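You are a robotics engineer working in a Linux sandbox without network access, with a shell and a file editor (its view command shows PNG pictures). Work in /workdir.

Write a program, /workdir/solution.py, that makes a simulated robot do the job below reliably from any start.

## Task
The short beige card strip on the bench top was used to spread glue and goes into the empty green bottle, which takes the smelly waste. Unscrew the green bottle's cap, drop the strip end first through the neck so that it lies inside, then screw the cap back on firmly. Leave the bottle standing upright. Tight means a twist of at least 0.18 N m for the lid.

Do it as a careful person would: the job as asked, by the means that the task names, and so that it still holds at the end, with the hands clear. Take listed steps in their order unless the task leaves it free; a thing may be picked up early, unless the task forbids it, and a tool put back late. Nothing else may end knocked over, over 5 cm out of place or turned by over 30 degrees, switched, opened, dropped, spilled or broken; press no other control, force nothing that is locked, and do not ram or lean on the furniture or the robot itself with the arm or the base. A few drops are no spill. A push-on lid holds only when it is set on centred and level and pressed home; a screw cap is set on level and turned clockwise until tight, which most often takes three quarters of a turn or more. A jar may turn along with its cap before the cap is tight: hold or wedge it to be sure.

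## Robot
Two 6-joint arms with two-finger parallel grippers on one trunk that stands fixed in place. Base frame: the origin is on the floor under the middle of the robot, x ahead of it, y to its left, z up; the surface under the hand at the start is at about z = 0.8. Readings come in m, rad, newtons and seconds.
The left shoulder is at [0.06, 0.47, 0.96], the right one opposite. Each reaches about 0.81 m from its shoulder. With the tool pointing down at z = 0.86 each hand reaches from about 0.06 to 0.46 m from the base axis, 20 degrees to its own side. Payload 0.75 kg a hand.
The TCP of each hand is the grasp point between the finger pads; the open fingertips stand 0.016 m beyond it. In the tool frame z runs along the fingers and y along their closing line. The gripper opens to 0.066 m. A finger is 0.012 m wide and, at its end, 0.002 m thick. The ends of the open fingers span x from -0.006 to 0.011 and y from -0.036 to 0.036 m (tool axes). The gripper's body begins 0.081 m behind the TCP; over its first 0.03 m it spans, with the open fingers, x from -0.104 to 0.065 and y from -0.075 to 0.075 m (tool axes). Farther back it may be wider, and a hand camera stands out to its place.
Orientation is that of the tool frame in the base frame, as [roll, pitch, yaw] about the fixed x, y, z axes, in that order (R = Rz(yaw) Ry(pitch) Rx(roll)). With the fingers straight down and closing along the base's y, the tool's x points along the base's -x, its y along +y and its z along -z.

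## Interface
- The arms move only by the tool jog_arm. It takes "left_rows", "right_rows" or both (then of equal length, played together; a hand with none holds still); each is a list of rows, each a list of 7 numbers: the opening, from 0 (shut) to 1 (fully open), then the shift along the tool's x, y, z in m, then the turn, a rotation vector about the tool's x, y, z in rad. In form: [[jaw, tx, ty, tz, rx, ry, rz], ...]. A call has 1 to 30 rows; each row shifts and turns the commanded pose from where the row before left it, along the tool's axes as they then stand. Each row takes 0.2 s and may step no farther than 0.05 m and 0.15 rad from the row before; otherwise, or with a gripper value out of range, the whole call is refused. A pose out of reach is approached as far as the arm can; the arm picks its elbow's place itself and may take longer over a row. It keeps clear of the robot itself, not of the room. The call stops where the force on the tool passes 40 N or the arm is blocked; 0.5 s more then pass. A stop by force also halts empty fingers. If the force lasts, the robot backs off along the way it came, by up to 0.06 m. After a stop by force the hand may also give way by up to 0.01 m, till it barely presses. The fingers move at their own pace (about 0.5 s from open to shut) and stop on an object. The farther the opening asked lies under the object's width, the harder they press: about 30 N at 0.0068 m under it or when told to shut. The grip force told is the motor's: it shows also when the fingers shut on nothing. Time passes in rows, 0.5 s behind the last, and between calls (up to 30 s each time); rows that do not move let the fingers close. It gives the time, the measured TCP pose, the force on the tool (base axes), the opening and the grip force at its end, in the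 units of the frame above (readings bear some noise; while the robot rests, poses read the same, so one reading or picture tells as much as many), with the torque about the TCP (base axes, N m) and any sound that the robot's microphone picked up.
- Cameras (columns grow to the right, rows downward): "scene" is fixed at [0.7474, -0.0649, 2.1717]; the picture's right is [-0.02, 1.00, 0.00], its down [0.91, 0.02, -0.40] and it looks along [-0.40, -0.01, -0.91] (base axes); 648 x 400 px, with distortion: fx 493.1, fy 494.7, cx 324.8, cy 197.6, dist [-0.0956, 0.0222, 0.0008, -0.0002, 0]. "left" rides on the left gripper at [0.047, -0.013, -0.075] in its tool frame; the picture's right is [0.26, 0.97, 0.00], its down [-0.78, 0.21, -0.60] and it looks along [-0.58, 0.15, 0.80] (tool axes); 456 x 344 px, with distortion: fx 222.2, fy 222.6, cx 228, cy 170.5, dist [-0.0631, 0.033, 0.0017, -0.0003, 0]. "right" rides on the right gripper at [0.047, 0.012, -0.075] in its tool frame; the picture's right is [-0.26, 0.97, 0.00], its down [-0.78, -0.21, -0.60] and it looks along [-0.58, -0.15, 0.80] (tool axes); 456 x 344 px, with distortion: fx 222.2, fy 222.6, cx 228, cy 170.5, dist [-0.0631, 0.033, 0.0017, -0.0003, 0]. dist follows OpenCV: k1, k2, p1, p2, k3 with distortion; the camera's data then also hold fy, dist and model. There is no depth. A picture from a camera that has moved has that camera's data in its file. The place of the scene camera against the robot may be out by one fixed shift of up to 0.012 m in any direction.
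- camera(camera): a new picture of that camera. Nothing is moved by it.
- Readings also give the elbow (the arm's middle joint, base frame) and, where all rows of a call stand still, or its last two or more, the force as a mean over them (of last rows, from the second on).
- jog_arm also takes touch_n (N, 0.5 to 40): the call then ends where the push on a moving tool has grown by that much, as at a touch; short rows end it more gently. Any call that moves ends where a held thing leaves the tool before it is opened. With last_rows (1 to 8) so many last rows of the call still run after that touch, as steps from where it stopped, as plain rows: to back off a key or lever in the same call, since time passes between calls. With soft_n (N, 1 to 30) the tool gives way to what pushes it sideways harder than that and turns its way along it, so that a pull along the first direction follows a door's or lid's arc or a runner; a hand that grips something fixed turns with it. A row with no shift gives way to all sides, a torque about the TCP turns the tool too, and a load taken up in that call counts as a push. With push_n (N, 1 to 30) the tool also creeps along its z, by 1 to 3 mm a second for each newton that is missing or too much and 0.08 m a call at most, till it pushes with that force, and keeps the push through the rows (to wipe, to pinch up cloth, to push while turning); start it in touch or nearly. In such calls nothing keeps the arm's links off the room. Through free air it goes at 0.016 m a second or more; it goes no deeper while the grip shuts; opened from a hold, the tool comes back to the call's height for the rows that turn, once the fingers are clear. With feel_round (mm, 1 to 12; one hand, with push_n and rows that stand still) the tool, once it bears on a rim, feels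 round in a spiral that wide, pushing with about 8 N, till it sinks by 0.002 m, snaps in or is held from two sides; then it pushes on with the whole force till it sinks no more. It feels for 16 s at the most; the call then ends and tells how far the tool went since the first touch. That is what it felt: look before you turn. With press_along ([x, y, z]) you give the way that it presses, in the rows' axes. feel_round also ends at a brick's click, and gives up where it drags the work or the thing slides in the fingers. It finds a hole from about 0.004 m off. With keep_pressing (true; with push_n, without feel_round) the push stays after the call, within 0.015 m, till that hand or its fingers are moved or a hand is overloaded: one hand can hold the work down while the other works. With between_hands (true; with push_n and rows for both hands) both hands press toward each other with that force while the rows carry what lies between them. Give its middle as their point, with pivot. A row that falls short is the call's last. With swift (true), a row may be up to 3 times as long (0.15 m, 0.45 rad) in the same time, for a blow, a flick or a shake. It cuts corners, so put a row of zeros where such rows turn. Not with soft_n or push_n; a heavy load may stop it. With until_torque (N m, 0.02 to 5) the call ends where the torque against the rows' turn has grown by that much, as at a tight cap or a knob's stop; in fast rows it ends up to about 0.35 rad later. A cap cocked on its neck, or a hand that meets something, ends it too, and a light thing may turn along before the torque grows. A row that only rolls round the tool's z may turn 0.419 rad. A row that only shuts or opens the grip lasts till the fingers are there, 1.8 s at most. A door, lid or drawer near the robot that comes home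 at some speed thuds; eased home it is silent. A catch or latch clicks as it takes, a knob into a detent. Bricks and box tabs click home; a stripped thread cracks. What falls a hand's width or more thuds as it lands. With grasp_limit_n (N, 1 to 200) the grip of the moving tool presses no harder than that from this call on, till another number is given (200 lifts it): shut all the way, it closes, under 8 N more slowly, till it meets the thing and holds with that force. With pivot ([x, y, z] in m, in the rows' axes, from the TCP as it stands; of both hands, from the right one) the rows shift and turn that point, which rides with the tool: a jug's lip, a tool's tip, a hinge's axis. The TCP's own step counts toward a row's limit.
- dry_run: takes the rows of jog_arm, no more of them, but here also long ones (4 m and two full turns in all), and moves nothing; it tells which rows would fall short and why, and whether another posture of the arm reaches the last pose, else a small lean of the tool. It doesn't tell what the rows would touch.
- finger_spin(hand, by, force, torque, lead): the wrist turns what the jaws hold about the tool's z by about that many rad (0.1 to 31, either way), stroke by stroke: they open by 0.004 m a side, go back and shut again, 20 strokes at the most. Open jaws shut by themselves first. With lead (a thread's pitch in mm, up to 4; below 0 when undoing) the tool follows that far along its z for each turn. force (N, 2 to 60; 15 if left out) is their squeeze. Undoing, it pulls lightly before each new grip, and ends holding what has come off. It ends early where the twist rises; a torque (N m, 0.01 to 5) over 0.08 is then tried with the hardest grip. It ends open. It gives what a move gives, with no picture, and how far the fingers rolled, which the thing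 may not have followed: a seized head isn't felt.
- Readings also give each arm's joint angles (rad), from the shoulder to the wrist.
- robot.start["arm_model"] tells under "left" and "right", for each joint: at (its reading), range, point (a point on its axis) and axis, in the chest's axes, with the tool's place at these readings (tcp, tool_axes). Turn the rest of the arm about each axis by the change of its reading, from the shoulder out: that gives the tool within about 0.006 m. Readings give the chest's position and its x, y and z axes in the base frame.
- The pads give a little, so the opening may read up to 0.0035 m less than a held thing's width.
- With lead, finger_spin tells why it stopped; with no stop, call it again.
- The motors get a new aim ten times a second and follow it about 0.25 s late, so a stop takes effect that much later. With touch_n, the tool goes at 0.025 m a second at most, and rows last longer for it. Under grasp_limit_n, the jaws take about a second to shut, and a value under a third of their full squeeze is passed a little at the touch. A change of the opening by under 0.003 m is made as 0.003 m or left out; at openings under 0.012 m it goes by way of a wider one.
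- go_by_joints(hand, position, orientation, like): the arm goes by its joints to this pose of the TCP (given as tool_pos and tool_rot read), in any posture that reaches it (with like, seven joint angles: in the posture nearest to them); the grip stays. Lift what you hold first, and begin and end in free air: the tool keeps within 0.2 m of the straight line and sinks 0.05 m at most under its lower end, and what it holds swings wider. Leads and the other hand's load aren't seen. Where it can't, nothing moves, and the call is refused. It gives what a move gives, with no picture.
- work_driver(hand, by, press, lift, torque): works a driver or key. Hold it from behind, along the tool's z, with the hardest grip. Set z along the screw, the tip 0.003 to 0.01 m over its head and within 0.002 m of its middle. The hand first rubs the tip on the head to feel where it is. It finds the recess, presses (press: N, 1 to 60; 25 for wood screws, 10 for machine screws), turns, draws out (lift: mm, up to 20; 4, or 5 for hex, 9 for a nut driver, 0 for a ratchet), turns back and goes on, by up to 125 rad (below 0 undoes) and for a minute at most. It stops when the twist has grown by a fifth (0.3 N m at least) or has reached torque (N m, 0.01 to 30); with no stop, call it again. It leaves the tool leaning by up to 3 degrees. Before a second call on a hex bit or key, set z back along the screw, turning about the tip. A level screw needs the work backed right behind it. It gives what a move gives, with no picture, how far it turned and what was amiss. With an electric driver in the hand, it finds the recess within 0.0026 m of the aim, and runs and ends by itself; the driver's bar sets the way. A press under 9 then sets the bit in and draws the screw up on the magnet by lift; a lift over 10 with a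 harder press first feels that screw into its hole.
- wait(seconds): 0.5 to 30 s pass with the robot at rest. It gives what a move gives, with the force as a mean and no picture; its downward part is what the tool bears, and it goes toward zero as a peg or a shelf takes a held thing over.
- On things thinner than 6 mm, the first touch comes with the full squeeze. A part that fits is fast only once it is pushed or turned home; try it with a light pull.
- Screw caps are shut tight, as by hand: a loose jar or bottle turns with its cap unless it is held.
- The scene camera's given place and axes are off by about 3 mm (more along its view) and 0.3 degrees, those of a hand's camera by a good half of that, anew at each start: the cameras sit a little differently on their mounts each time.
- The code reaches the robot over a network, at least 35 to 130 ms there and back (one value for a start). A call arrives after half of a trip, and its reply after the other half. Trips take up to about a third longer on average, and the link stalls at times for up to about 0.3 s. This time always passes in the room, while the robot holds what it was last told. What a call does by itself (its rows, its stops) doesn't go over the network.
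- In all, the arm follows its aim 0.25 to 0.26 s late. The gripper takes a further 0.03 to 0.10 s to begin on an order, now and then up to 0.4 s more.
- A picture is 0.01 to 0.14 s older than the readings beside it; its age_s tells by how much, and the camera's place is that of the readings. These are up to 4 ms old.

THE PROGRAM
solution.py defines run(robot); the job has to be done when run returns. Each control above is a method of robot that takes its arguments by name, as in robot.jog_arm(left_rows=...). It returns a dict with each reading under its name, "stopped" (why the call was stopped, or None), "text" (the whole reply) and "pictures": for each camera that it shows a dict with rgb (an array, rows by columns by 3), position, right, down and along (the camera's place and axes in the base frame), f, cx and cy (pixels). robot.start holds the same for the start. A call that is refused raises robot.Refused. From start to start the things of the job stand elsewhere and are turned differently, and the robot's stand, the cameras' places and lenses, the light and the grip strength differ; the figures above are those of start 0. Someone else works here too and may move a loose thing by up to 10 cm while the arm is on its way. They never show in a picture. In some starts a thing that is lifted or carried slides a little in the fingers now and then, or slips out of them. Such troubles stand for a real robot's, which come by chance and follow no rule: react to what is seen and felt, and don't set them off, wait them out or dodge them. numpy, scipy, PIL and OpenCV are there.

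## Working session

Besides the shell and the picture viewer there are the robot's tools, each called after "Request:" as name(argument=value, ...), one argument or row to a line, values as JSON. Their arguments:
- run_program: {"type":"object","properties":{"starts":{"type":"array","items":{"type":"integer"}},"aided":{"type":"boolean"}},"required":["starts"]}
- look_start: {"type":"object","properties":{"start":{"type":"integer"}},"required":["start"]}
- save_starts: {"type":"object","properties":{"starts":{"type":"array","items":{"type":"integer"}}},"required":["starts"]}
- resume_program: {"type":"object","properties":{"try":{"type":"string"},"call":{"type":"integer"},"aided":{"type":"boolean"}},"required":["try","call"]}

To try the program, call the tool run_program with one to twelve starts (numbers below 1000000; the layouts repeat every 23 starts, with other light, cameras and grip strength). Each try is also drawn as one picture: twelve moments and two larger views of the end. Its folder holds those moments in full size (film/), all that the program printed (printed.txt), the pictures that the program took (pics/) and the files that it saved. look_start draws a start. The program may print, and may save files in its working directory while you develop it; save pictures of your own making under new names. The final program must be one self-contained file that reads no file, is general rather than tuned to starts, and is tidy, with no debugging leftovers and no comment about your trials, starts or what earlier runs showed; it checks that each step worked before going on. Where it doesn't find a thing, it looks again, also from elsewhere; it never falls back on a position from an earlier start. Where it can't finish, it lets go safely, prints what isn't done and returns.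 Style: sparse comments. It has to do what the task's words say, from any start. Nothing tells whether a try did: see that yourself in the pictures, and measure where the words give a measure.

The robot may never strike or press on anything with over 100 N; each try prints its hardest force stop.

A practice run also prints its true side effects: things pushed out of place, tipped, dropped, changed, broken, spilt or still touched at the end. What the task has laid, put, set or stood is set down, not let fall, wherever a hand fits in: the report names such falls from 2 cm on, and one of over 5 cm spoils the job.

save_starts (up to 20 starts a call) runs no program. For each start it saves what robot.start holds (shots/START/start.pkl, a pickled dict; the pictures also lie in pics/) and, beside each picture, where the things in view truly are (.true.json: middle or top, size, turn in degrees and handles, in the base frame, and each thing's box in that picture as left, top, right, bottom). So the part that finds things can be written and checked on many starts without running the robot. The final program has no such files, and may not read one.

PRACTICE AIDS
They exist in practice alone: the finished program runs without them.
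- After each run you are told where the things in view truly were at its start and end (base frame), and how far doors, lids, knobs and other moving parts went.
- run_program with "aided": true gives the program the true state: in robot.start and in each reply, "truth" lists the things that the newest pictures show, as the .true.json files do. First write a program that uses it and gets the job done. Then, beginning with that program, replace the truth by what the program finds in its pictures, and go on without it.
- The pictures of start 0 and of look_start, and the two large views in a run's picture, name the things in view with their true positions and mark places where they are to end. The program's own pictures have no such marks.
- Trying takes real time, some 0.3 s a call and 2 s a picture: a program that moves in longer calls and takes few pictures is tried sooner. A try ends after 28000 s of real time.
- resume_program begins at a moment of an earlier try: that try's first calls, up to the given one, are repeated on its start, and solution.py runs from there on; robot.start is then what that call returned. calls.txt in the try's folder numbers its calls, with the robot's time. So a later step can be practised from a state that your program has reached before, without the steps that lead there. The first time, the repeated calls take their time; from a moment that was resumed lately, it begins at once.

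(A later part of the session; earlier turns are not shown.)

View /tmp/m0.png

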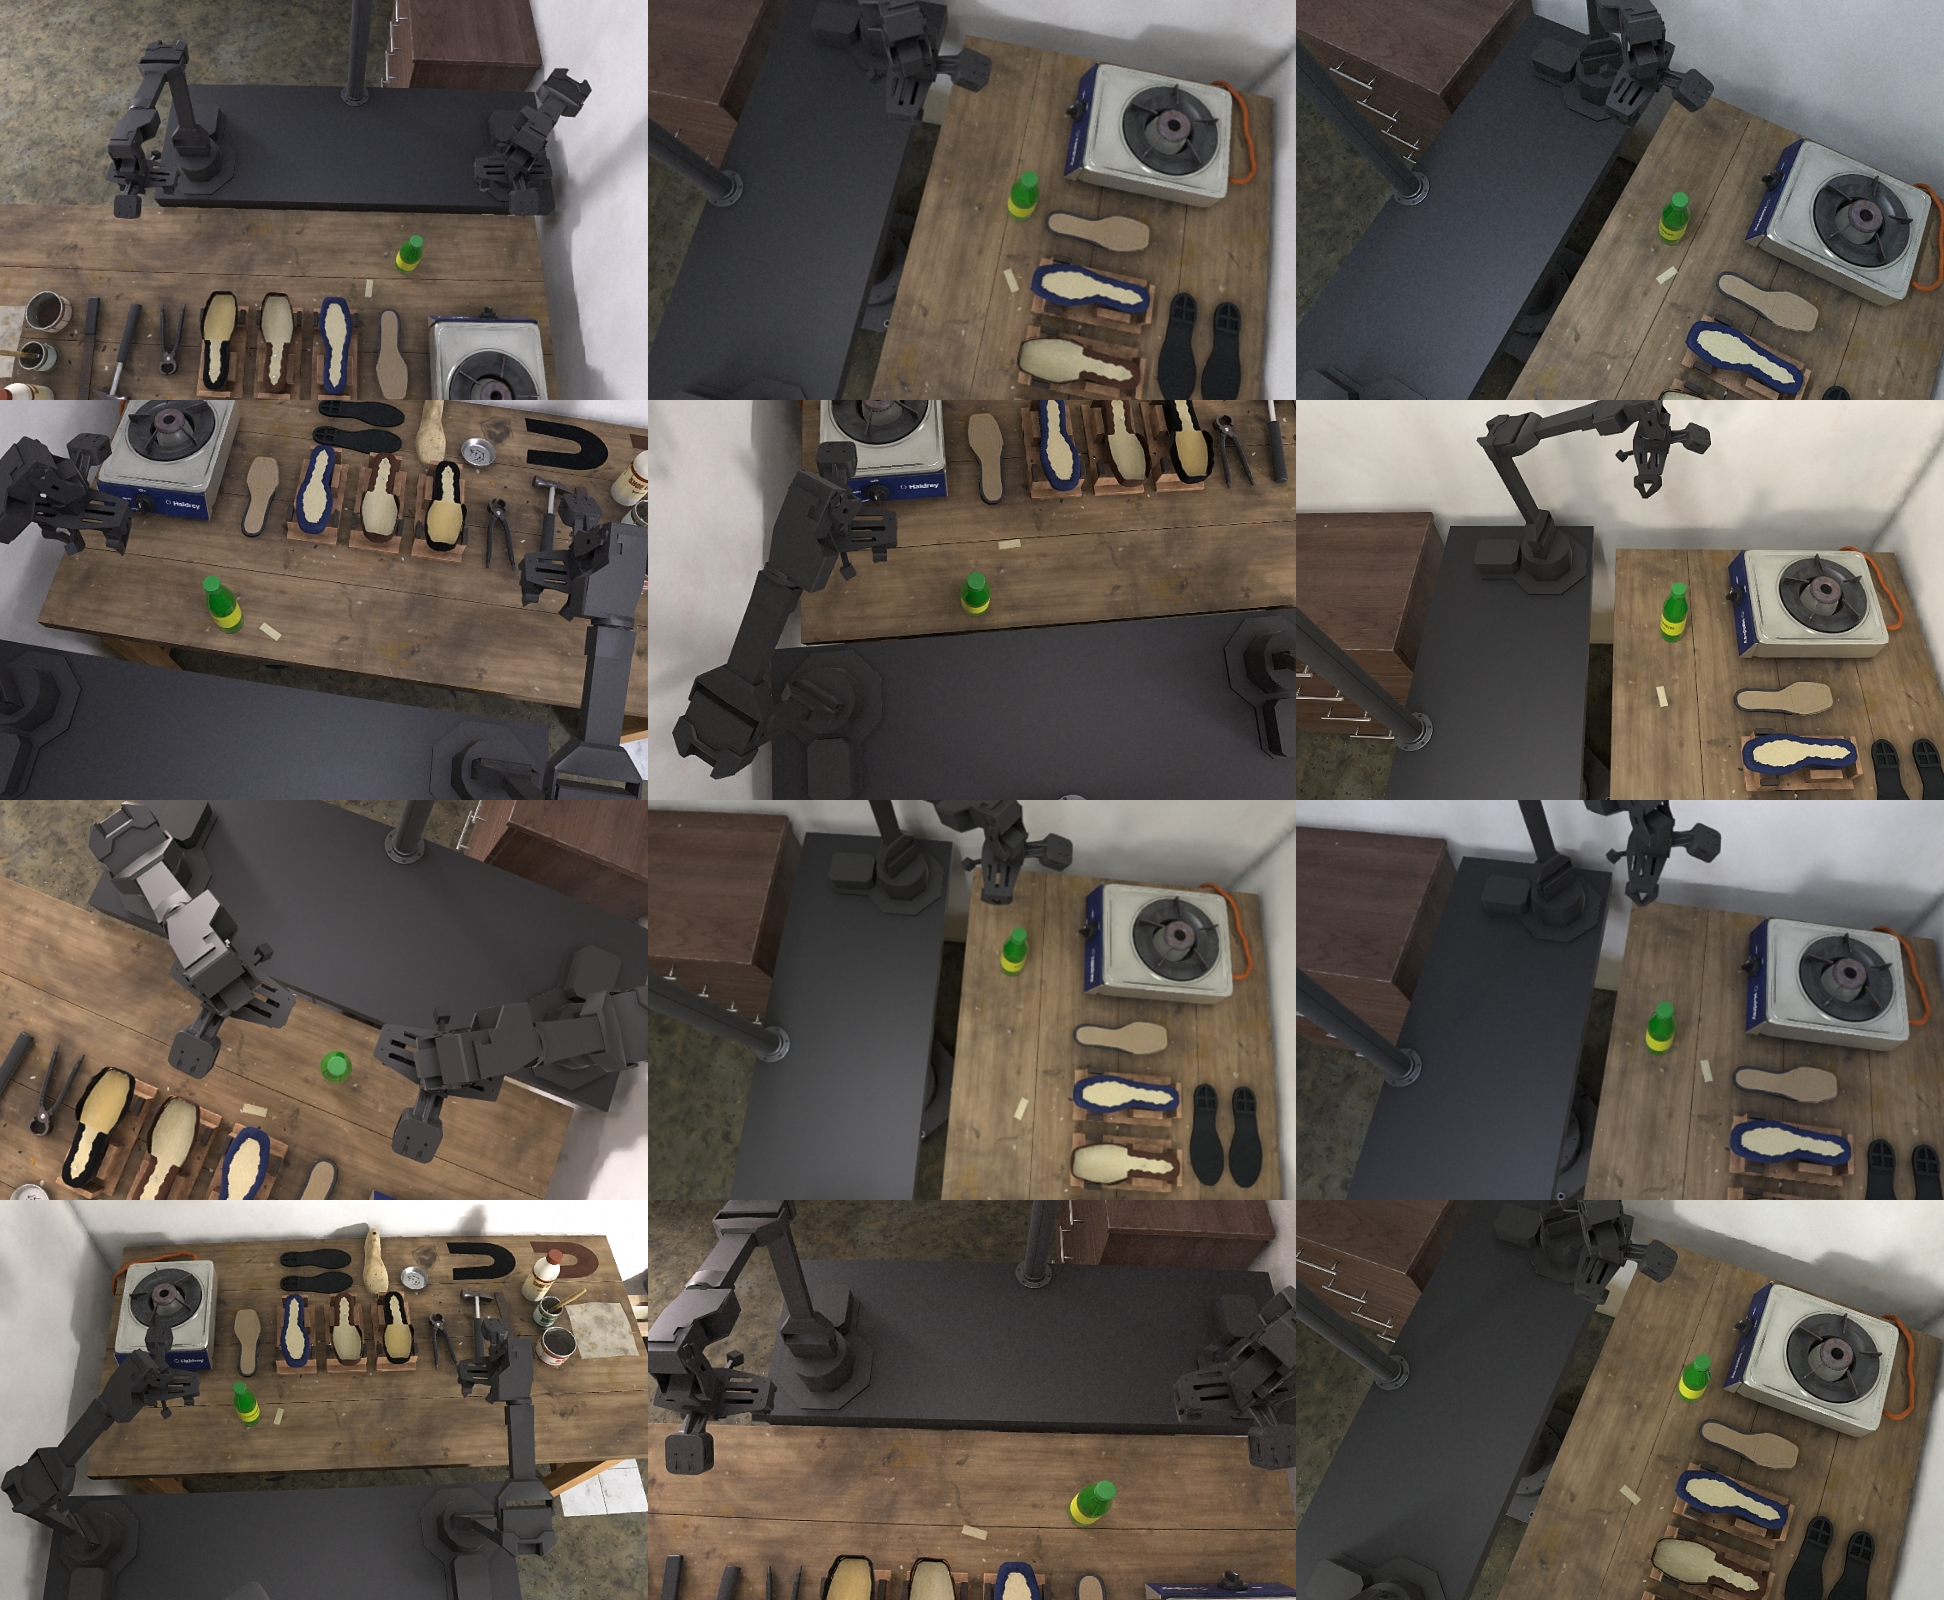

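View /tmp/m1.png

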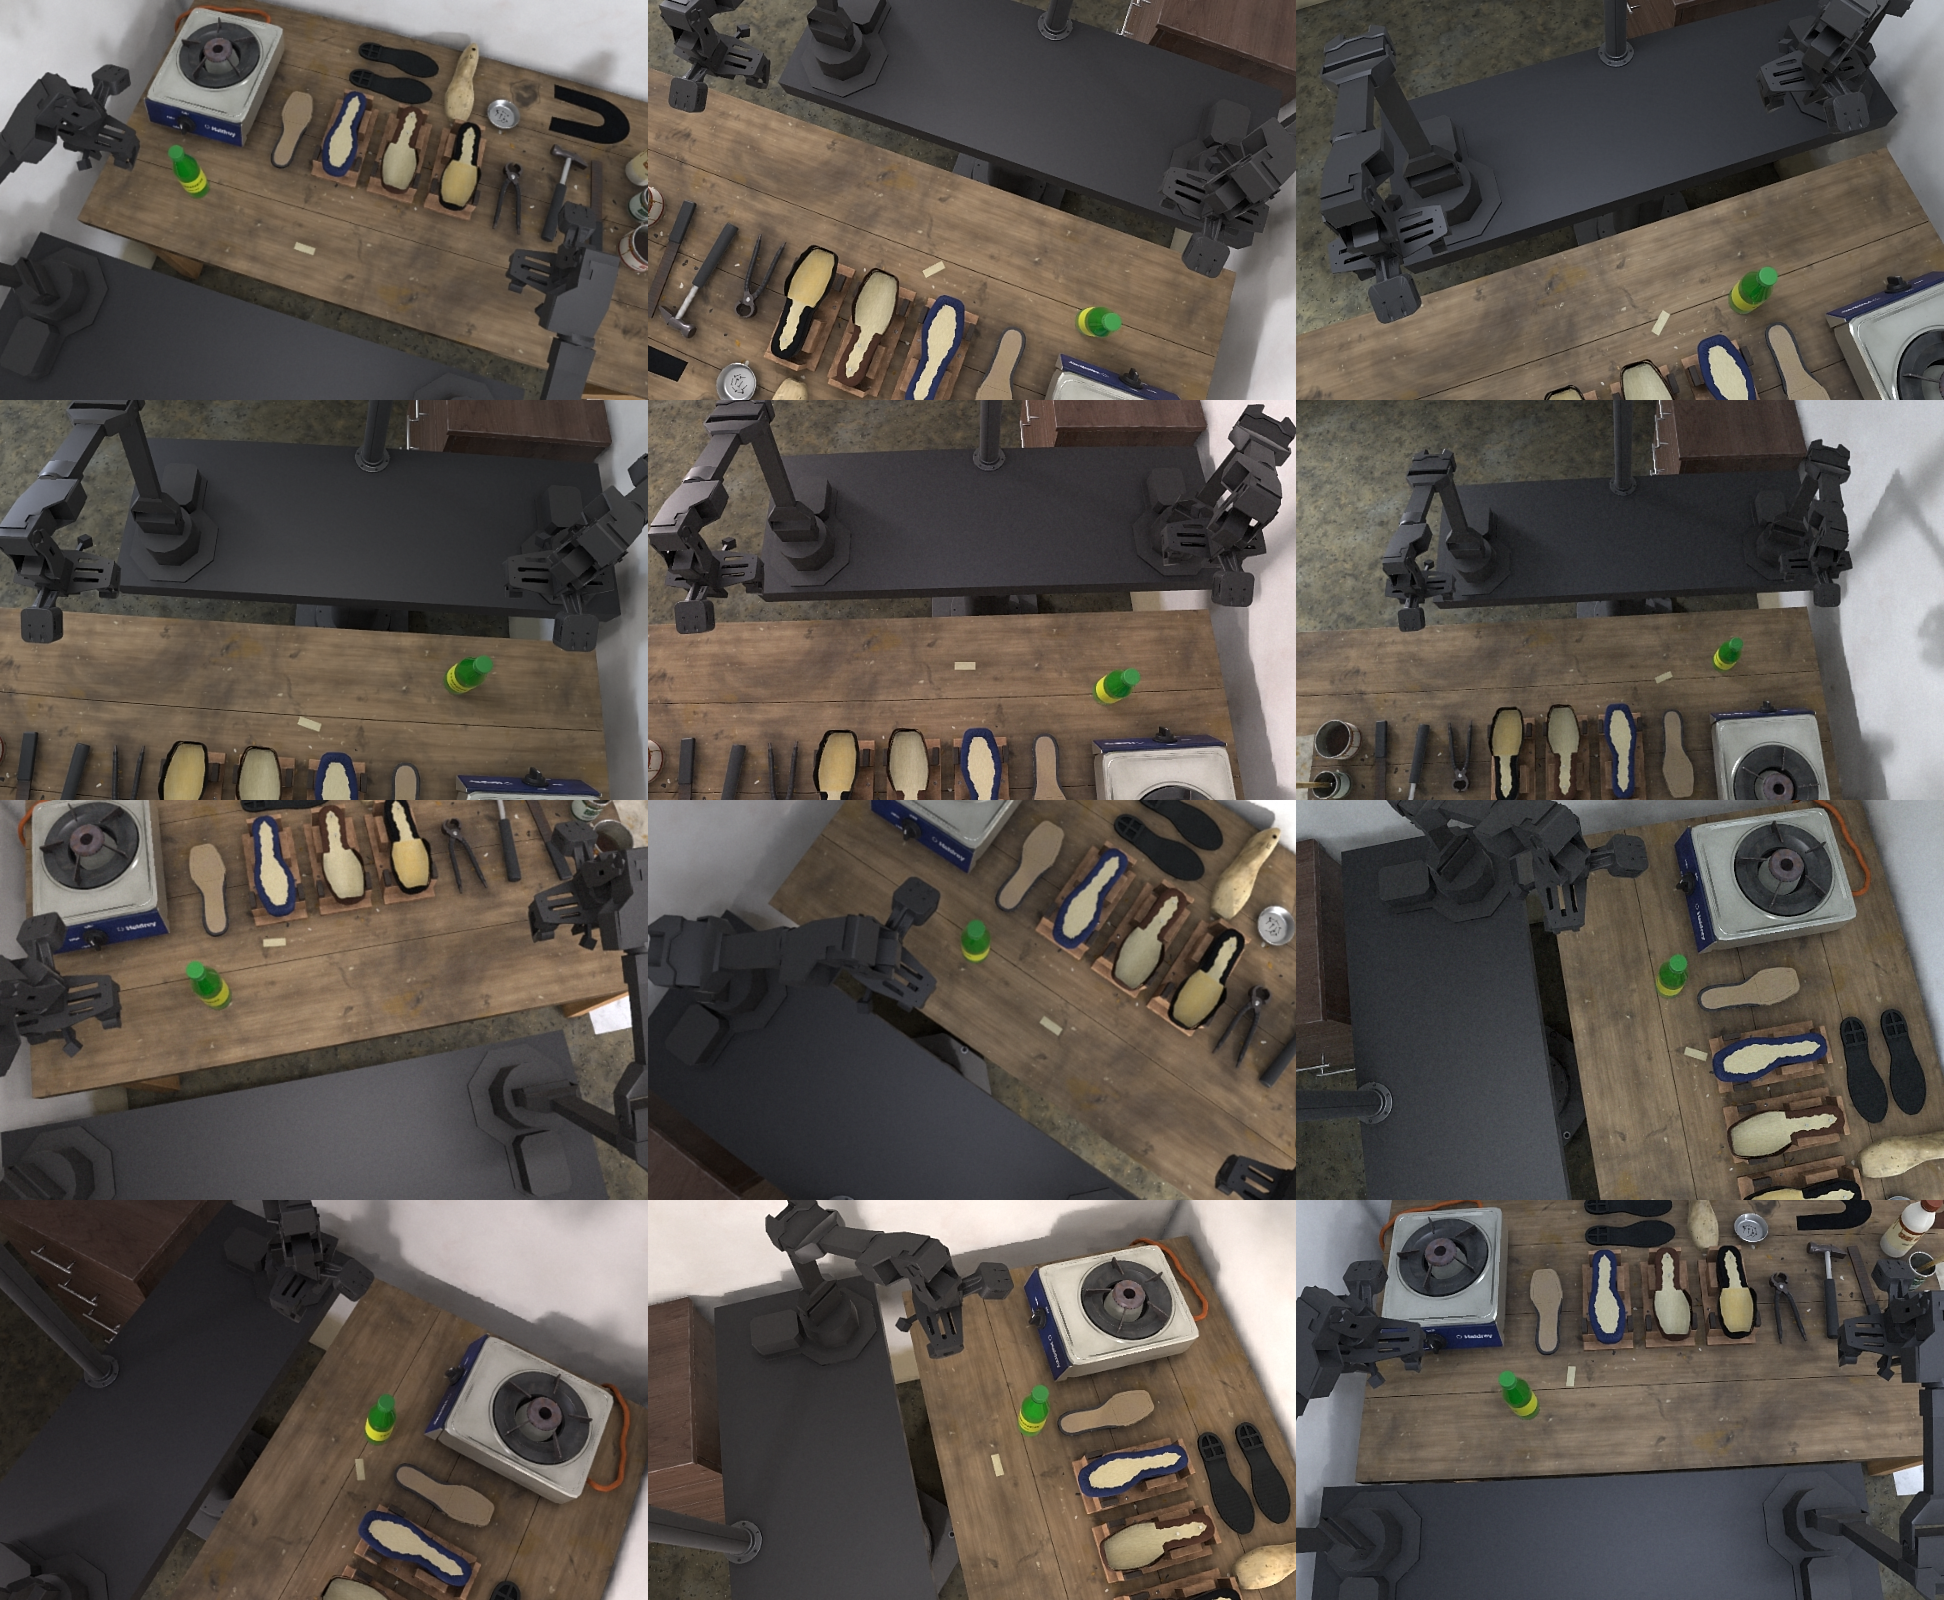

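```bash
mkdir -p /workdir/dev && cd /workdir && cat > dev/base.py <<'EOF'
import pickle
import numpy as np
import cv2
from scipy.spatial.transform import Rotation as Rot

def rv(v): return Rot.from_rotvec(v).as_matrix()
def logr(R): return Rot.from_matrix(R).as_rotvec()
def unit(v):
    v = np.asarray(v, float); return v / np.linalg.norm(v)

def tool_R(az, tilt, roll=0.0):
    """tool leaning by tilt from straight down toward azimuth az, rolled about its z"""
    R0 = np.diag([-1.0, 1.0, -1.0])
    return rv([0, 0, az]) @ rv([0, -tilt, 0]) @ R0 @ rv([0, 0, roll])

class Log:
    def __init__(s, robot):
        s.r = robot; s.items = [('start', {}, robot.start)]; s.last = robot.start
        s.Refused = robot.Refused; s.start = robot.start
    def __getattr__(s, name):
        f = getattr(s.r, name)
        def g(**k):
            out = f(**k)
            s.items.append((name, k, out))
            if 'left_tool_pos' in out: s.last = out
            return out
        return g
    def save(s):
        pickle.dump(s.items, open('log.pkl', 'wb'))

class Arm:
    def __init__(s, robot, side):
        s.r = robot; s.side = side; s.jaw = 1.0
        s.cp, s.cR = s.pose()
    def pose(s):
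        o = s.r.last
        return np.array(o[s.side + '_tool_pos']), Rot.from_euler('xyz', o[s.side + '_tool_rot']).as_matrix()
    def rows(s, p, R, jaw, step=0.04, turn=0.12):
        w = logr(s.cR.T @ R); d = p - s.cp
        n = max(1, int(np.ceil(max(np.linalg.norm(d) / step, np.linalg.norm(w) / turn))))
        out = []; Rk = s.cR
        for k in range(n):
            out.append([float(jaw), *map(float, Rk.T @ d / n), *map(float, w / n)])
            Rk = Rk @ rv(w / n)
        return out
    def move(s, p=None, R=None, jaw=None, step=0.04, turn=0.12, still=0, **k):
        p = s.cp if p is None else np.array(p, float); R = s.cR if R is None else R
        if jaw is not None: s.jaw = jaw
        rows = s.rows(p, R, s.jaw, step, turn) + [[s.jaw, 0, 0, 0, 0, 0, 0]] * still
        for i in range(0, len(rows), 30):
            o = s.r.jog_arm(**{s.side + '_rows': rows[i:i + 30]}, **k)
            if o['stopped']: break
        s.cp, s.cR = p, R
        mp, mR = s.pose()
        print(s.side, 't=%.1f' % o['time'], 'cmd', p.round(4), 'err mm', ((mp - p) * 1000).round(1), 'deg', np.degrees(logr(mR @ R.T)).round(1),
              'F', o[s.side + '_wrist_force'], 'gap', o[s.side + '_finger_gap'], 'q', o[s.side + '_joint angles'], 'stop', o['stopped'], list(o.get('pictures', {})))
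        return o
EOF
cat dev/base.py > solution.py; cat >> solution.py <<'EOF'

def run(robot):
    r = Log(robot)
    try:
        L, Rr = Arm(r, 'left'), Arm(r, 'right')
        T = {t['name']: t for t in robot.start['truth']} if isinstance(robot.start['truth'], list) else None
        print(type(robot.start['truth']), str(robot.start['truth'])[:600])
        b = np.array([0.35, 0.147, 0.8]); c = np.array([0.423, 0.043, 0.8])
        o = L.move(); print(o['text']); print(o.keys())
        L.move(); L.move()
        az = np.arctan2(b[1] - 0.47, b[0] - 0.06); u = np.array([np.cos(az), np.sin(az), 0])
        L.move(b + [0, 0, 0.33], tool_R(az, 0)); r.camera(camera='left')
        L.move(); L.move(still=3)
        L.move(b + [0, 0, 0.26], tool_R(az, 0)); r.camera(camera='left')
        L.move(b + [0, 0, 0.235], tool_R(az, 0)); r.camera(camera='left')
        L.move(b + [0, 0, 0.30] - 0.1 * u, tool_R(az, 0.3)); r.camera(camera='left')
        L.move(b + [0, 0, 0.20] - 0.1 * u, tool_R(az, 0.8)); r.camera(camera='left')
        L.move(b + [0, 0, 0.10] - 0.07 * u, tool_R(az, 1.2)); r.camera(camera='left')
        r.camera(camera='scene')
        az = np.arctan2(c[1] + 0.47, c[0] - 0.06); u = np.array([np.cos(az), np.sin(az), 0])
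        Rr.move(c + [0, 0, 0.25] - 0.15 * u, tool_R(az, 0.0)); r.camera(camera='right')
        Rr.move(c + [0, 0, 0.12] - 0.08 * u, tool_R(az, 0.0)); r.camera(camera='right')
        Rr.move(c + [0, 0, 0.06] - 0.02 * u, tool_R(az, 0.3)); o = r.camera(camera='right')
        print(o['text']); print(o.keys())
        r.camera(camera='scene')
        o = r.dry_run(right_rows=[[1, 0, 0, 0.0, 0, 0, 3.0], [1, -0.3, 0, 0, 0, 0, 0]]); print(o)
    finally:
        r.save()
EOF
```

```text
(no output)
```

Request:
run_program(
  starts=[0],
  aided=true,
)

```text
start 0: the program ran to its end; ended at 19 s after 26 calls; force stops 0; side effects: none; picture: runs/003_start0/film.png
truly, at the start (base frame, m): thinner bottle middle [0.35, 0.147, 0.901], turned -172.0 degrees; card strip middle [0.423, 0.043, 0.801], turned 174.0 degrees; lid middle [0.35, 0.147, 0.998], turned -173.0 degrees; lasting margin middle [0.521, -0.348, 0.9], its own corners [[0.59, -0.32, 0.887], [0.472, -0.319, 0.914], [0.472, -0.372, 0.914], [0.59, -0.387, 0.887]], 44% lying open; bench stove knob middle [0.5, 0.358, 0.858], turned to 0.0 degrees (shut 0.0, open 150.0); lasting margin middle [0.521, -0.202, 0.901], its own corners [[0.59, -0.163, 0.887], [0.472, -0.178, 0.915], [0.472, -0.231, 0.916], [0.59, -0.23, 0.887]], 49% lying open; shoe on its last middle [0.59, -0.349, 0.853], turned 180.0 degrees; pincer handle middle [0.58, -0.485, 0.809], turned to 10.0 degrees (shut 0.0, open 42.0)
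truly, at the end (base frame, m): thinner bottle middle [0.35, 0.147, 0.901], turned -172.0 degrees; card strip middle [0.423, 0.043, 0.801], turned 174.0 degrees; lid middle [0.35, 0.147, 0.998], turned -173.0 degrees; shoe on its last middle [0.59, -0.051, 0.853], turned -180.0 degrees; bound insole middle [0.6, 0.101, 0.807], turned 2.0 degrees; bound insole middle [0.6, 0.101, 0.802], turned 0.0 degrees; lasting margin middle [0.521, -0.202, 0.901], its own corners [[0.59, -0.163, 0.887], [0.472, -0.178, 0.915], [0.472, -0.231, 0.916], [0.59, -0.23, 0.887]], 49% lying open; bench stove knob middle [0.5, 0.358, 0.858], turned to 0.0 degrees (shut 0.0, open 150.0); shoe on its last middle [0.59, -0.201, 0.853], turned -180.0 degrees; lasting margin middle [0.521, -0.348, 0.9], its own corners [[0.59, -0.32, 0.887], [0.472, -0.319, 0.914], [0.472, -0.372, 0.914], [0.59, -0.387, 0.887]], 44% lying open; bench gas stove middle [0.684, 0.34, 0.867], turned -90.0 degrees; shoe on its last middle [0.59, -0.349, 0.853], turned 180.0 degrees; left-foot rubber outsole middle [0.816, -0.12, 0.805], turned -90.0 degrees
truly, parts that move: bench stove knob turns from 0 (shut) to 150 (open) degrees: 0 at the start, 0 to 0 on the way, 0 at the end; pincer handle turns from 0 (shut) to 42 (open) degrees: 10 at the start, 10 to 10 on the way, 10 at the end
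, 1.0, -0.012, 1.038, 0.002] stop None []
taken
dict_keys(['stopped', 'text', 'taken', 'truth', 'pictures'])
{'stopped': None, 'text': 'every row is in reach', 'every row is in reach': '', 'truth': [{'name': 'thinner bottle', 'centre': [0.35, 0.147, 0.901], 'size': [0.06, 0.06, 0.203], 'yaw': -172.0, 'tilt': 0, 'foot_top_z': [0.8, 1.003]}, {'name': 'card strip', 'centre': [0.423, 0.043, 0.801], 'size': [0.05, 0.018, 0.002], 'yaw': 174.0, 'tilt': 0, 'foot_top_z': [0.8, 0.802]}, {'name': 'lid', 'centre': [0.35, 0.147, 0.998], 'size': [0.033, 0.033, 0.016], 'yaw': -173.0, 'tilt': 0, 'foot_top_z': [0.99, 1.006]}, {'name': 'shoe on its last', 'centre': [0.59, -0.051, 0.853], 'size': [0.237, 0.083, 0.082], 'yaw': -180.0, 'tilt': 0, 'foot_top_z': [0.812, 0.895]}, {'name': 'bound insole', 'centre': [0.6, 0.101, 0.807], 'size': [0.237, 0.083, 0.005], 'yaw': 2.0, 'tilt': 0, 'foot_top_z': [0.805, 0.81]}, {'name': 'bound insole', 'centre': [0.6, 0.101, 0.802], 'size': [0.237, 0.083, 0.005], 'yaw': 0.0, 'tilt': 0, 'foot_top_z': [0.8, 0.805]}, {'name': 'lasting margin', 'centre': [0.521, -0.202, 0.901], 'corners': [[0.59, -0.231, 0.898], [0.59, -0.162, 0.898], [0.472, -0.178, 0.915], [0.472, -0.231, 0.895]], 'top_z': 0.917, 'own_corners': [[0.59, -0.163, 0.887], [0.472, -0.178, 0.915], [0.472, -0.231, 0.916], [0.59, -0.23, 0.887]], 'lies_open': 0.49}, {'name': 'bench stove knob', 'centre': [0.5, 0.358, 0.858], 'handles': [[0.491, 0.358, 0.861]], 'moves': 'turns', 'axis': [-0.96, 0.0, 0.29], 'pivot': [0.509, 0.358, 0.855], 'now': 0.0, 'shut_open': [0.0, 150.0]}, {'name': 'shoe on its last', 'centre': [0.59, -0.201, 0.853], 'size': [0.237, 0.083, 0.082], 'yaw': -180.0, 'tilt': 0, 'foot_top_z': [0.812, 0.895]}, {'name': 'lasting margin', 'centre': [0.521, -0.348, 0.9], 'corners': [[0.59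, -0.388, 0.898], [0.59, -0.319, 0.898], [0.472, -0.319, 0.894], [0.472, -0.372, 0.914]], 'top_z': 0.917, 'own_corners': [[0.59, -0.32, 0.887], [0.472, -0.319, 0.914], [0.472, -0.372, 0.914], [0.59, -0.387, 0.887]], 'lies_open': 0.44}, {'name': 'bench gas stove', 'centre': [0.684, 0.34, 0.867], 'size': [0.276, 0.371, 0.134], 'yaw': -90.0, 'tilt': 0, 'foot_top_z': [0.8, 0.934]}, {'name': 'shoe on its last', 'centre': [0.59, -0.349, 0.853], 'size': [0.237, 0.083, 0.082], 'yaw': 180.0, 'tilt': 0, 'foot_top_z': [0.812, 0.895]}, {'name': 'left-foot rubber outsole', 'centre': [0.816, -0.12, 0.805], 'size': [0.24, 0.084, 0.01], 'yaw': -90.0, 'tilt': 0, 'foot_top_z': [0.8, 0.809]}], 'pictures': {}}
```

```bash
cd /workdir/runs/003_start0; ls . pics film; cut -c1-330 printed.txt | grep -v "^{'stopped" | head -70; cat calls.txt | cut -c1-150 | head -8
```

```text
.:
calls.txt
film
film.png
log.pkl
pics
printed.txt
solution.py

film:
00_0s.png
01_5s.png
02_5s.png
03_12s.png
04_12s.png
05_13s.png
06_13s.png
07_19s.png
08_19s.png
09_19s.png
10_19s.png
11_19s.png

pics:
000_left.json
000_left.png
000_right.json
000_right.png
000_scene.json
000_scene.png
005_left.json
005_left.png
010_left.json
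010_left.png
012_left.json
012_left.png
014_left.json
014_left.png
017_left.json
017_left.png
019_left.json
019_left.png
020_scene.json
020_scene.png
022_right.json
022_right.png
024_right.json
024_right.png
027_right.json
027_right.png
028_scene.json
028_scene.png
<class 'list'> [{'name': 'thinner bottle', 'centre': [0.35, 0.147, 0.901], 'size': [0.06, 0.06, 0.203], 'yaw': -172.0, 'tilt': 0, 'foot_top_z': [0.8, 1.003]}, {'name': 'card strip', 'centre': [0.423, 0.043, 0.801], 'size': [0.05, 0.018, 0.002], 'yaw': 174.0, 'tilt': 0, 'foot_top_z': [0.8, 0.802]}, {'name': 'lid', 'centre': [0.35
left t=0.8 cmd [0.2955 0.2974 1.2149] err mm [0. 0. 0.] deg [0. 0. 0.] F [-1.6, 1.6, -2.6] gap 0.0659 q [0.634, -0.086, 0.0, 1.129, 0.0, 2.105, 0.634] stop None []
time: 0.8
left_tool_pos: [0.2955, 0.2974, 1.2149]
left_tool_rot: [3.136, -0.005, 3.141]
left_wrist_force: [-1.6, 1.6, -2.6]
left_mean force: [-0.64, 0.76, -0.92]
left_torque: [-0.08, -0.24, 0.0]
left_finger_gap: 0.0659
left_gripper_force: 0.0
left_joint angles: [0.634, -0.086, 0.0, 1.129, 0.0, 2.105, 0.634]
left_elbow: [0.087, 0.45, 1.2639]
right_tool_pos: [0.3009, -0.4702, 1.1585]
right_tool_rot: [-3.14, -0.005, -3.14]
right_wrist_force: [-0.3, 0.2, -1.8]
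right_mean force: [0.2, -0.05, -0.79]
right_torque: [0.01, -0.18, -0.01]
right_finger_gap: 0.0659
right_gripper_force: 0.1
right_joint angles: [0.0, -0.335, 0.0, 1.583, -0.002, 1.901, -0.003]
right_elbow: [0.017, -0.4699, 1.2631]
left joints allow a turn about the tool's z of: [3.665, -2.269]
chest position: [0.0001, 0.0001, 0.9601]
chest axes: [[1.0, 0.0, 0.0], [0.0, 1.0, 0.0], [0.0, 0.0, 1.0]]
dict_keys(['stopped', 'text', 'time', 'left_tool_pos', 'left_tool_rot', 'left_wrist_force', 'left_mean force', 'left_torque', 'left_finger_gap', 'left_gripper_force', 'left_joint angles', 'left_elbow', 'right_tool_pos', 'right_tool_rot', 'right_wrist_force', 'right_mean force', 'right_torque', 'right_finger_gap', 'right_gripper_
left t=1.6 cmd [0.2955 0.2974 1.2149] err mm [0. 0. 0.] deg [0. 0. 0.] F [-1.3, 1.0, -1.6] gap 0.0659 q [0.634, -0.086, 0.0, 1.129, 0.0, 2.105, 0.634] stop None []
left t=2.4 cmd [0.2955 0.2974 1.2149] err mm [-0.1  0.   0. ] deg [0. 0. 0.] F [-0.4, 0.1, -2.3] gap 0.0659 q [0.634, -0.084, 0.0, 1.129, 0.0, 2.105, 0.634] stop None []
left t=4.4 cmd [0.35  0.147 1.13 ] err mm [-2.   2.3  1.5] deg [ 0.2 -0.1  0.7] F [-12.9, 15.8, -11.6] gap 0.0659 q [0.841, 0.318, 0.0, 0.895, -0.003, 1.93, 0.01] stop None []
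left t=5.3 cmd [0.35  0.147 1.13 ] err mm [ 0.2 -0.4  1.2] deg [ 0.1 -0.2  0.4] F [-14.3, 16.9, -15.1] gap 0.0659 q [0.841, 0.333, 0.0, 0.873, -0.003, 1.936, 0.007] stop None []
left t=6.7 cmd [0.35  0.147 1.13 ] err mm [ 0.2 -0.5  1.4] deg [ 0.1 -0.2  0.4] F [-11.8, 14.4, -14.5] gap 0.0659 q [0.841, 0.333, 0.0, 0.871, -0.003, 1.937, 0.007] stop None []
left t=7.8 cmd [0.35  0.147 1.06 ] err mm [  3.3  -4.  -12.8] deg [1.6 1.2 0.3] F [14.3, -17.5, 5.4] gap 0.0659 q [0.841, 0.305, 0.0, 1.204, -0.003, 1.669, 0.005] stop None []
left t=8.7 cmd [0.35  0.147 1.035] err mm [  2.3  -3.  -11.4] deg [1.6 1.2 0.2] F [16.1, -15.8, 4.4] gap 0.0659 q [0.841, 0.297, 0.0, 1.295, -0.003, 1.585, 0.005] stop None []
left t=10.0 cmd [0.2832 0.2214 1.1   ] err mm [ 3.5 -3.9 -4.5] deg [0.8 0.6 0.3] F [7.1, -8.5, 6.9] gap 0.0659 q [0.841, -0.246, 0.0, 1.745, -0.003, 1.361, 0.007] stop None []
left t=11.6 cmd [0.2832 0.2214 1.    ] err mm [ 0.6 -0.9 -3.8] deg [ 0.8  0.7 -0.2] F [8.4, -9.3, 1.0] gap 0.0659 q [0.838, -0.468, 0.0, 2.436, 0.009, 0.391, -0.012] stop None []
left t=13.1 cmd [0.3032 0.1991 0.9   ] err mm [ 2.4 -2.3  5.3] deg [-0.2 -0.5 -0.3] F [2.1, -2.5, 6.5] gap 0.0659 q [0.834, 0.051, 0.0, 2.73, -0.009, -0.848, -0.002] stop None []
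right t=16.1 cmd [ 0.3364 -0.0794  1.05  ] err mm [ 0.8 -2.2 -1.5] deg [-0.5 -0.2 -0.4] F [-11.6, -15.9, -9.7] gap 0.0659 q [0.955, 0.438, 0.0, 0.993, -0.009, 1.717, 0.005] stop None []
right t=17.6 cmd [ 0.3768 -0.0223  0.92  ] err mm [-1.3 -3.5 -2. ] deg [-1.   0.1 -0.4] F [-13.2, -18.0, -1.4] gap 0.0659 q [0.956, 0.754, 0.0, 0.885, -0.009, 1.52, 0.005] stop None []
right t=18.9 cmd [0.4114 0.0267 0.86  ] err mm [ 0.9 -1.4  0.9] deg [-0.7 -0.3  0.1] F [1.1, 1.8, 5.5] gap 0.0659 q [0.956, 0.812, 0.0, 1.0, -0.012, 1.038, 0.002] stop None []
taken
dict_keys(['stopped', 'text', 'taken', 'truth', 'pictures'])
1 0.8 s jog_arm
2 1.6 s jog_arm
3 2.4 s jog_arm
4 4.4 s jog_arm
5 4.5 s camera
6 5.3 s jog_arm
7 6.7 s jog_arm
8 7.8 s jog_arm
```

View /workdir/runs/003_start0/film.png

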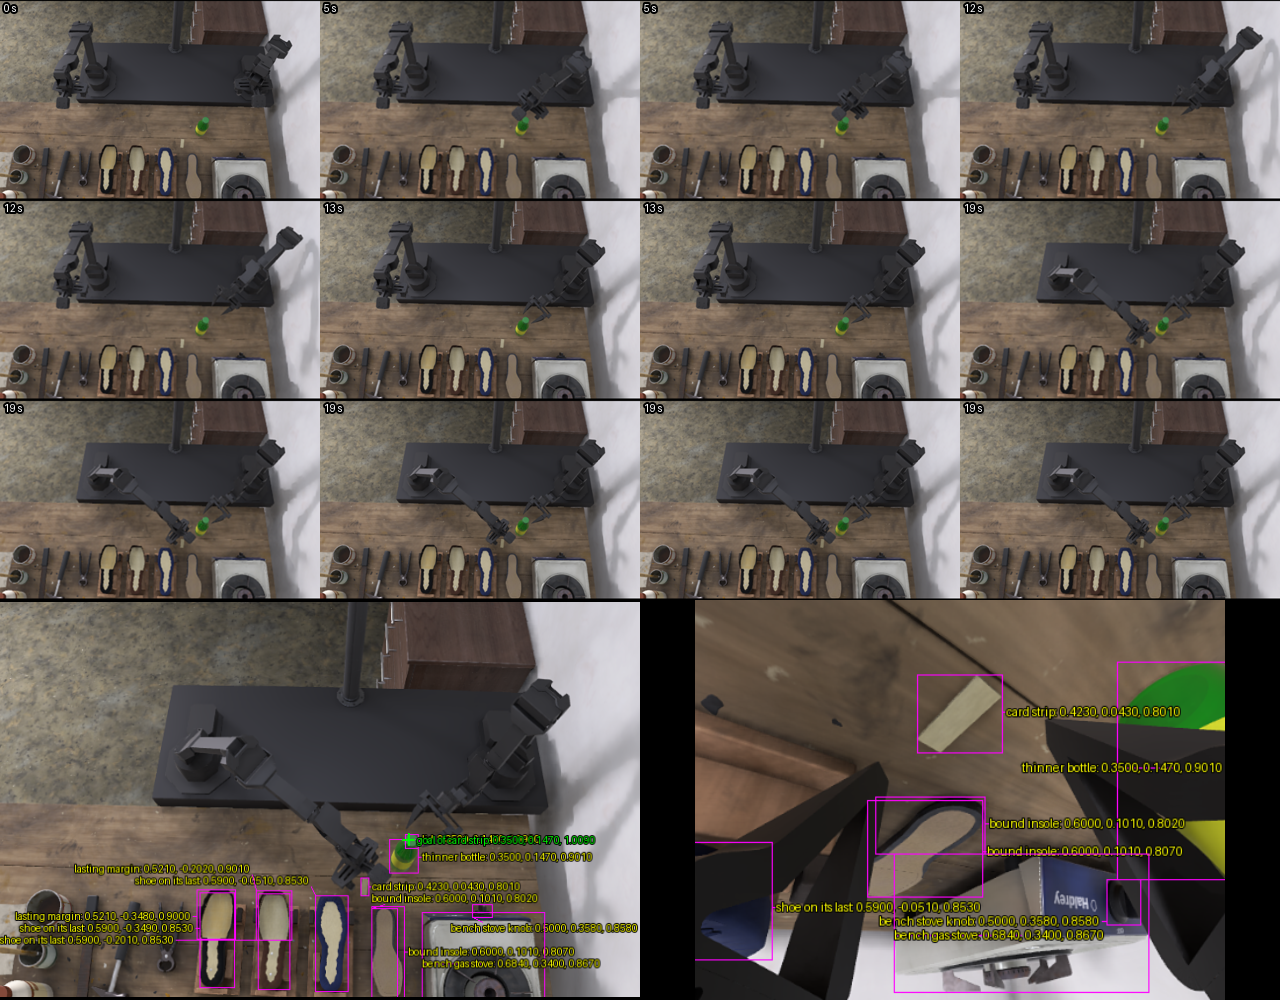

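```bash
cd /workdir; cat > dev/mont.py <<'EOF'
import sys, cv2, numpy as np, glob, os
def mont(files, cols=3, scale=1.0, out='/tmp/m.png'):
    ims=[]
    for f in files:
        im = cv2.imread(f) if isinstance(f,str) else f.copy()
        if im.shape[:2]!=(344,456) and isinstance(f,str):
            s=min(456/im.shape[1],344/im.shape[0]); t=cv2.resize(im,None,fx=s,fy=s,interpolation=cv2.INTER_AREA); im=np.zeros((344,456,3),np.uint8); im[:t.shape[0],:t.shape[1]]=t
        if scale!=1: im=cv2.resize(im,None,fx=scale,fy=scale,interpolation=cv2.INTER_CUBIC if scale>1 else cv2.INTER_AREA)
        if isinstance(f,str): cv2.putText(im,os.path.basename(f)[:-4],(3,14),0,0.5,(0,255,255),1)
        ims.append(im)
    while len(ims)%cols: ims.append(np.zeros_like(ims[0]))
    cv2.imwrite(out,np.vstack([np.hstack(ims[i:i+cols]) for i in range(0,len(ims),cols)]))
if __name__=='__main__':
    mont(sys.argv[3:],int(sys.argv[1]),float(sys.argv[2]))
EOF
P=runs/003_start0/pics; python3 dev/mont.py 3 1 $P/0{05,10,12,14,17,19}_left.png $P/02{2,4,7}_right.png
```

```text
(no output)
```

View /tmp/m.png

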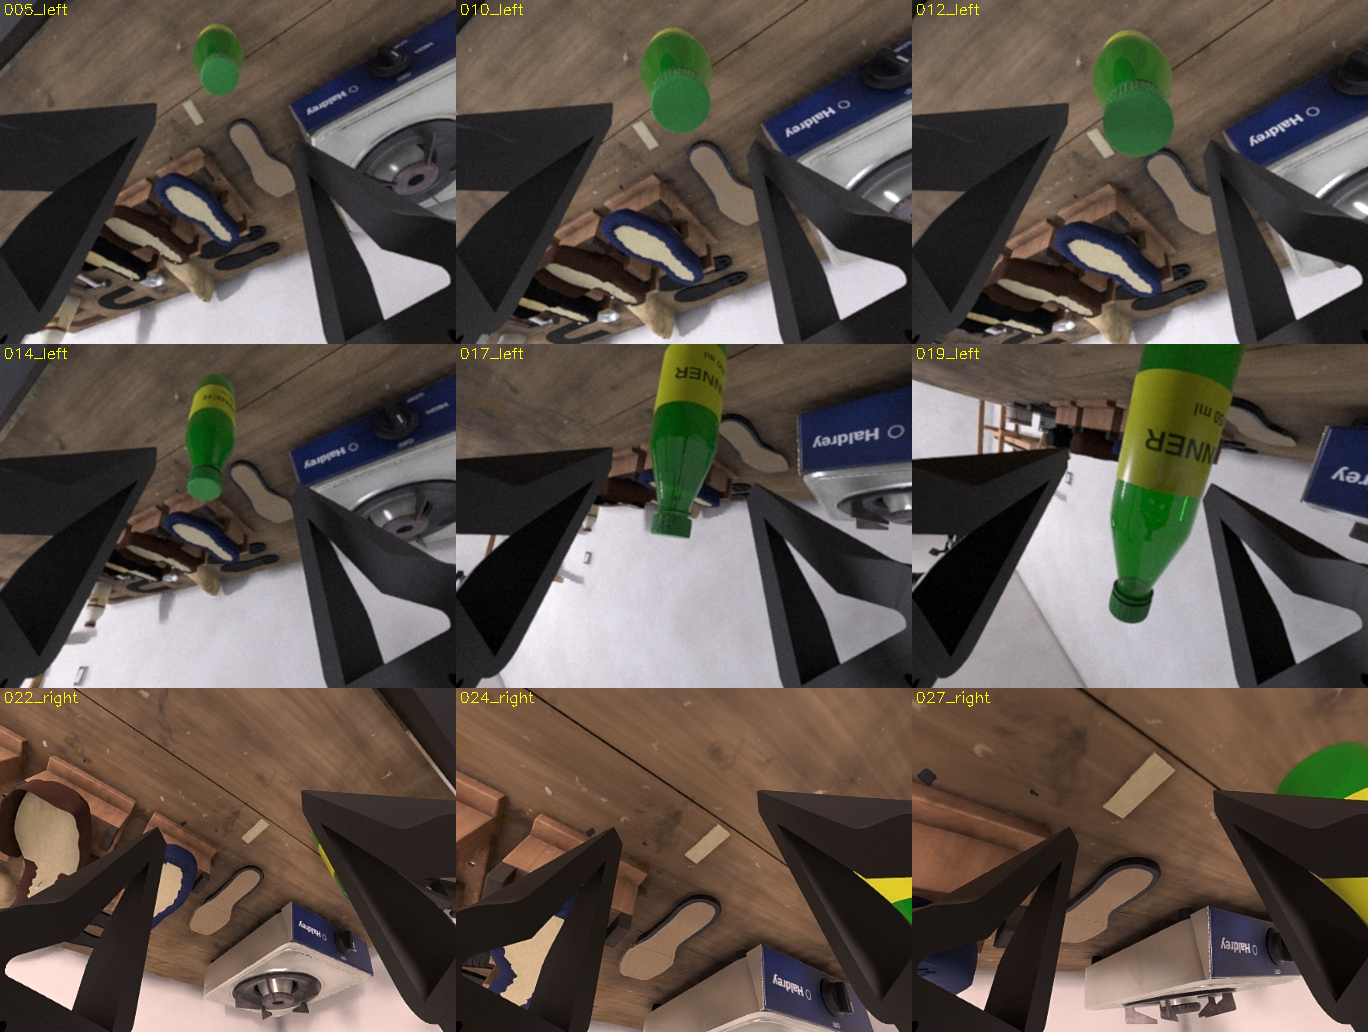

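```bash
cd /workdir; cat > dev/vis.py <<'EOF'
import pickle, json, sys
import numpy as np, cv2
from base import *
class Cam:
    def __init__(s, pic):
        s.rgb = np.asarray(pic['rgb']); s.p = np.array(pic['position'], float)
        s.R = Rot.from_matrix(np.array([pic['right'], pic['down'], pic['along']], float).T).as_matrix()
        s.K = np.array([[pic['f'], 0, pic['cx']], [0, pic.get('fy', pic['f']), pic['cy']], [0, 0, 1.0]])
        s.dist = np.array(pic.get('dist', np.zeros(5)), float)
        s.h, s.w = s.rgb.shape[:2]
    def project(s, P, p=None, R=None):
        p = s.p if p is None else p; R = s.R if R is None else R
        q = (np.asarray(P, float) - p) @ R
        z = np.maximum(q[..., 2], 1e-4)
        x, y = np.clip(q[..., 0] / z, -2, 2), np.clip(q[..., 1] / z, -2, 2)
        k1, k2, p1, p2, k3 = s.dist; r2 = x * x + y * y
        g = 1 + r2 * (k1 + r2 * (k2 + r2 * k3))
        xd = x * g + 2 * p1 * x * y + p2 * (r2 + 2 * x * x); yd = y * g + p1 * (r2 + 2 * y * y) + 2 * p2 * x * y
        return np.stack([s.K[0, 0] * xd + s.K[0, 2], s.K[1, 1] * yd + s.K[1, 2]], -1)
    def rays(s, uv):
        n = cv2.undistortPoints(np.asarray(uv, float).reshape(-1, 1, 2), s.K, s.dist).reshape(-1, 2)
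        return np.c_[n, np.ones(len(n))]
    def on_plane(s, uv, z):
        d = s.rays(uv) @ s.R.T
        return s.p + d * ((z - s.p[2]) / d[:, 2])[:, None]
def ortho(cam, x0, x1, y0, y1, res, z=0.8):
    X, Y = np.meshgrid(np.arange(x0, x1, res), np.arange(y0, y1, res), indexing='ij')
    uv = cam.project(np.stack([X, Y, np.full_like(X, z)], -1)).astype(np.float32)
    return cv2.remap(cam.rgb, uv[..., 0], uv[..., 1], cv2.INTER_LINEAR)
def load(run): return pickle.load(open(f'/workdir/runs/{run}/log.pkl', 'rb'))
def pics(log, name): return [(i, o['pictures'][name]) for i, (n, k, o) in enumerate(log) if name in o.get('pictures', {})]
EOF
cd dev; python3 -c "
from vis import *
log=load('003_start0')
S=Cam(pics(log,'scene')[0][1])
ims=[ortho(S,0.15,0.6,-0.2,0.4,0.0012)]
for n,i in (('left',1),('right',1),('right',2)):
    ims.append(ortho(Cam(pics(log,n)[i][1]),0.15,0.6,-0.2,0.4,0.0012))
m=np.vstack([np.hstack(ims[:2]),np.hstack(ims[2:])]).astype(float)
cv2.imwrite('/tmp/m.png',np.clip(m[...,::-1]*1.5,0,255))
# finger outline
c=Cam(pics(log,'left')[0][1]); o=log[0][2]
p=np.array(o['left_tool_pos']);R=Rot.from_euler('xyz',o['left_tool_rot']).as_matrix()
cp=R.T@(c.p-p); cR=R.T@c.R
print(cp,cR)
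for uv,y in (([155,104],-.033),([156,121],-.033),([45,328],-.033),([100,228],-.033),([0,116],-.033),([80,108],-.033),([300,141],.033),([292,157],.033),([333,343],.033),([456,243],.033),([410,213],.033)):
    d=cR@c.rays([uv])[0]; print(uv,(cp+d*(y-cp[1])/d[1]).round(4))
"
```

```text
[ 0.04726858 -0.01280722 -0.0752374 ] [[ 2.57432821e-01 -7.75406834e-01 -5.76604356e-01]
 [ 9.66295863e-01  2.07074627e-01  1.52945756e-01]
 [ 8.04947570e-04 -5.96543662e-01  8.02580221e-01]]
[155, 104] [ 0.0099 -0.033   0.0107]
[156, 121] [ 0.0004 -0.033   0.0149]
[45, 328] [-0.0061 -0.033  -0.0607]
[100, 228] [-0.005 -0.033 -0.039]
[0, 116] [ 0.033  -0.033  -0.0543]
[80, 108] [ 0.0285 -0.033  -0.0405]
[300, 141] [0.0069 0.033  0.0165]
[292, 157] [-0.0023  0.033   0.0163]
[333, 343] [-0.0149  0.033  -0.0561]
[456, 243] [ 0.0265  0.033  -0.0529]
[410, 213] [ 0.0241  0.033  -0.044 ][ WARN:0@0.936] global loadsave.cpp:1063 imwrite_ Unsupported depth image for selected encoder is fallbacked to CV_8U.
```

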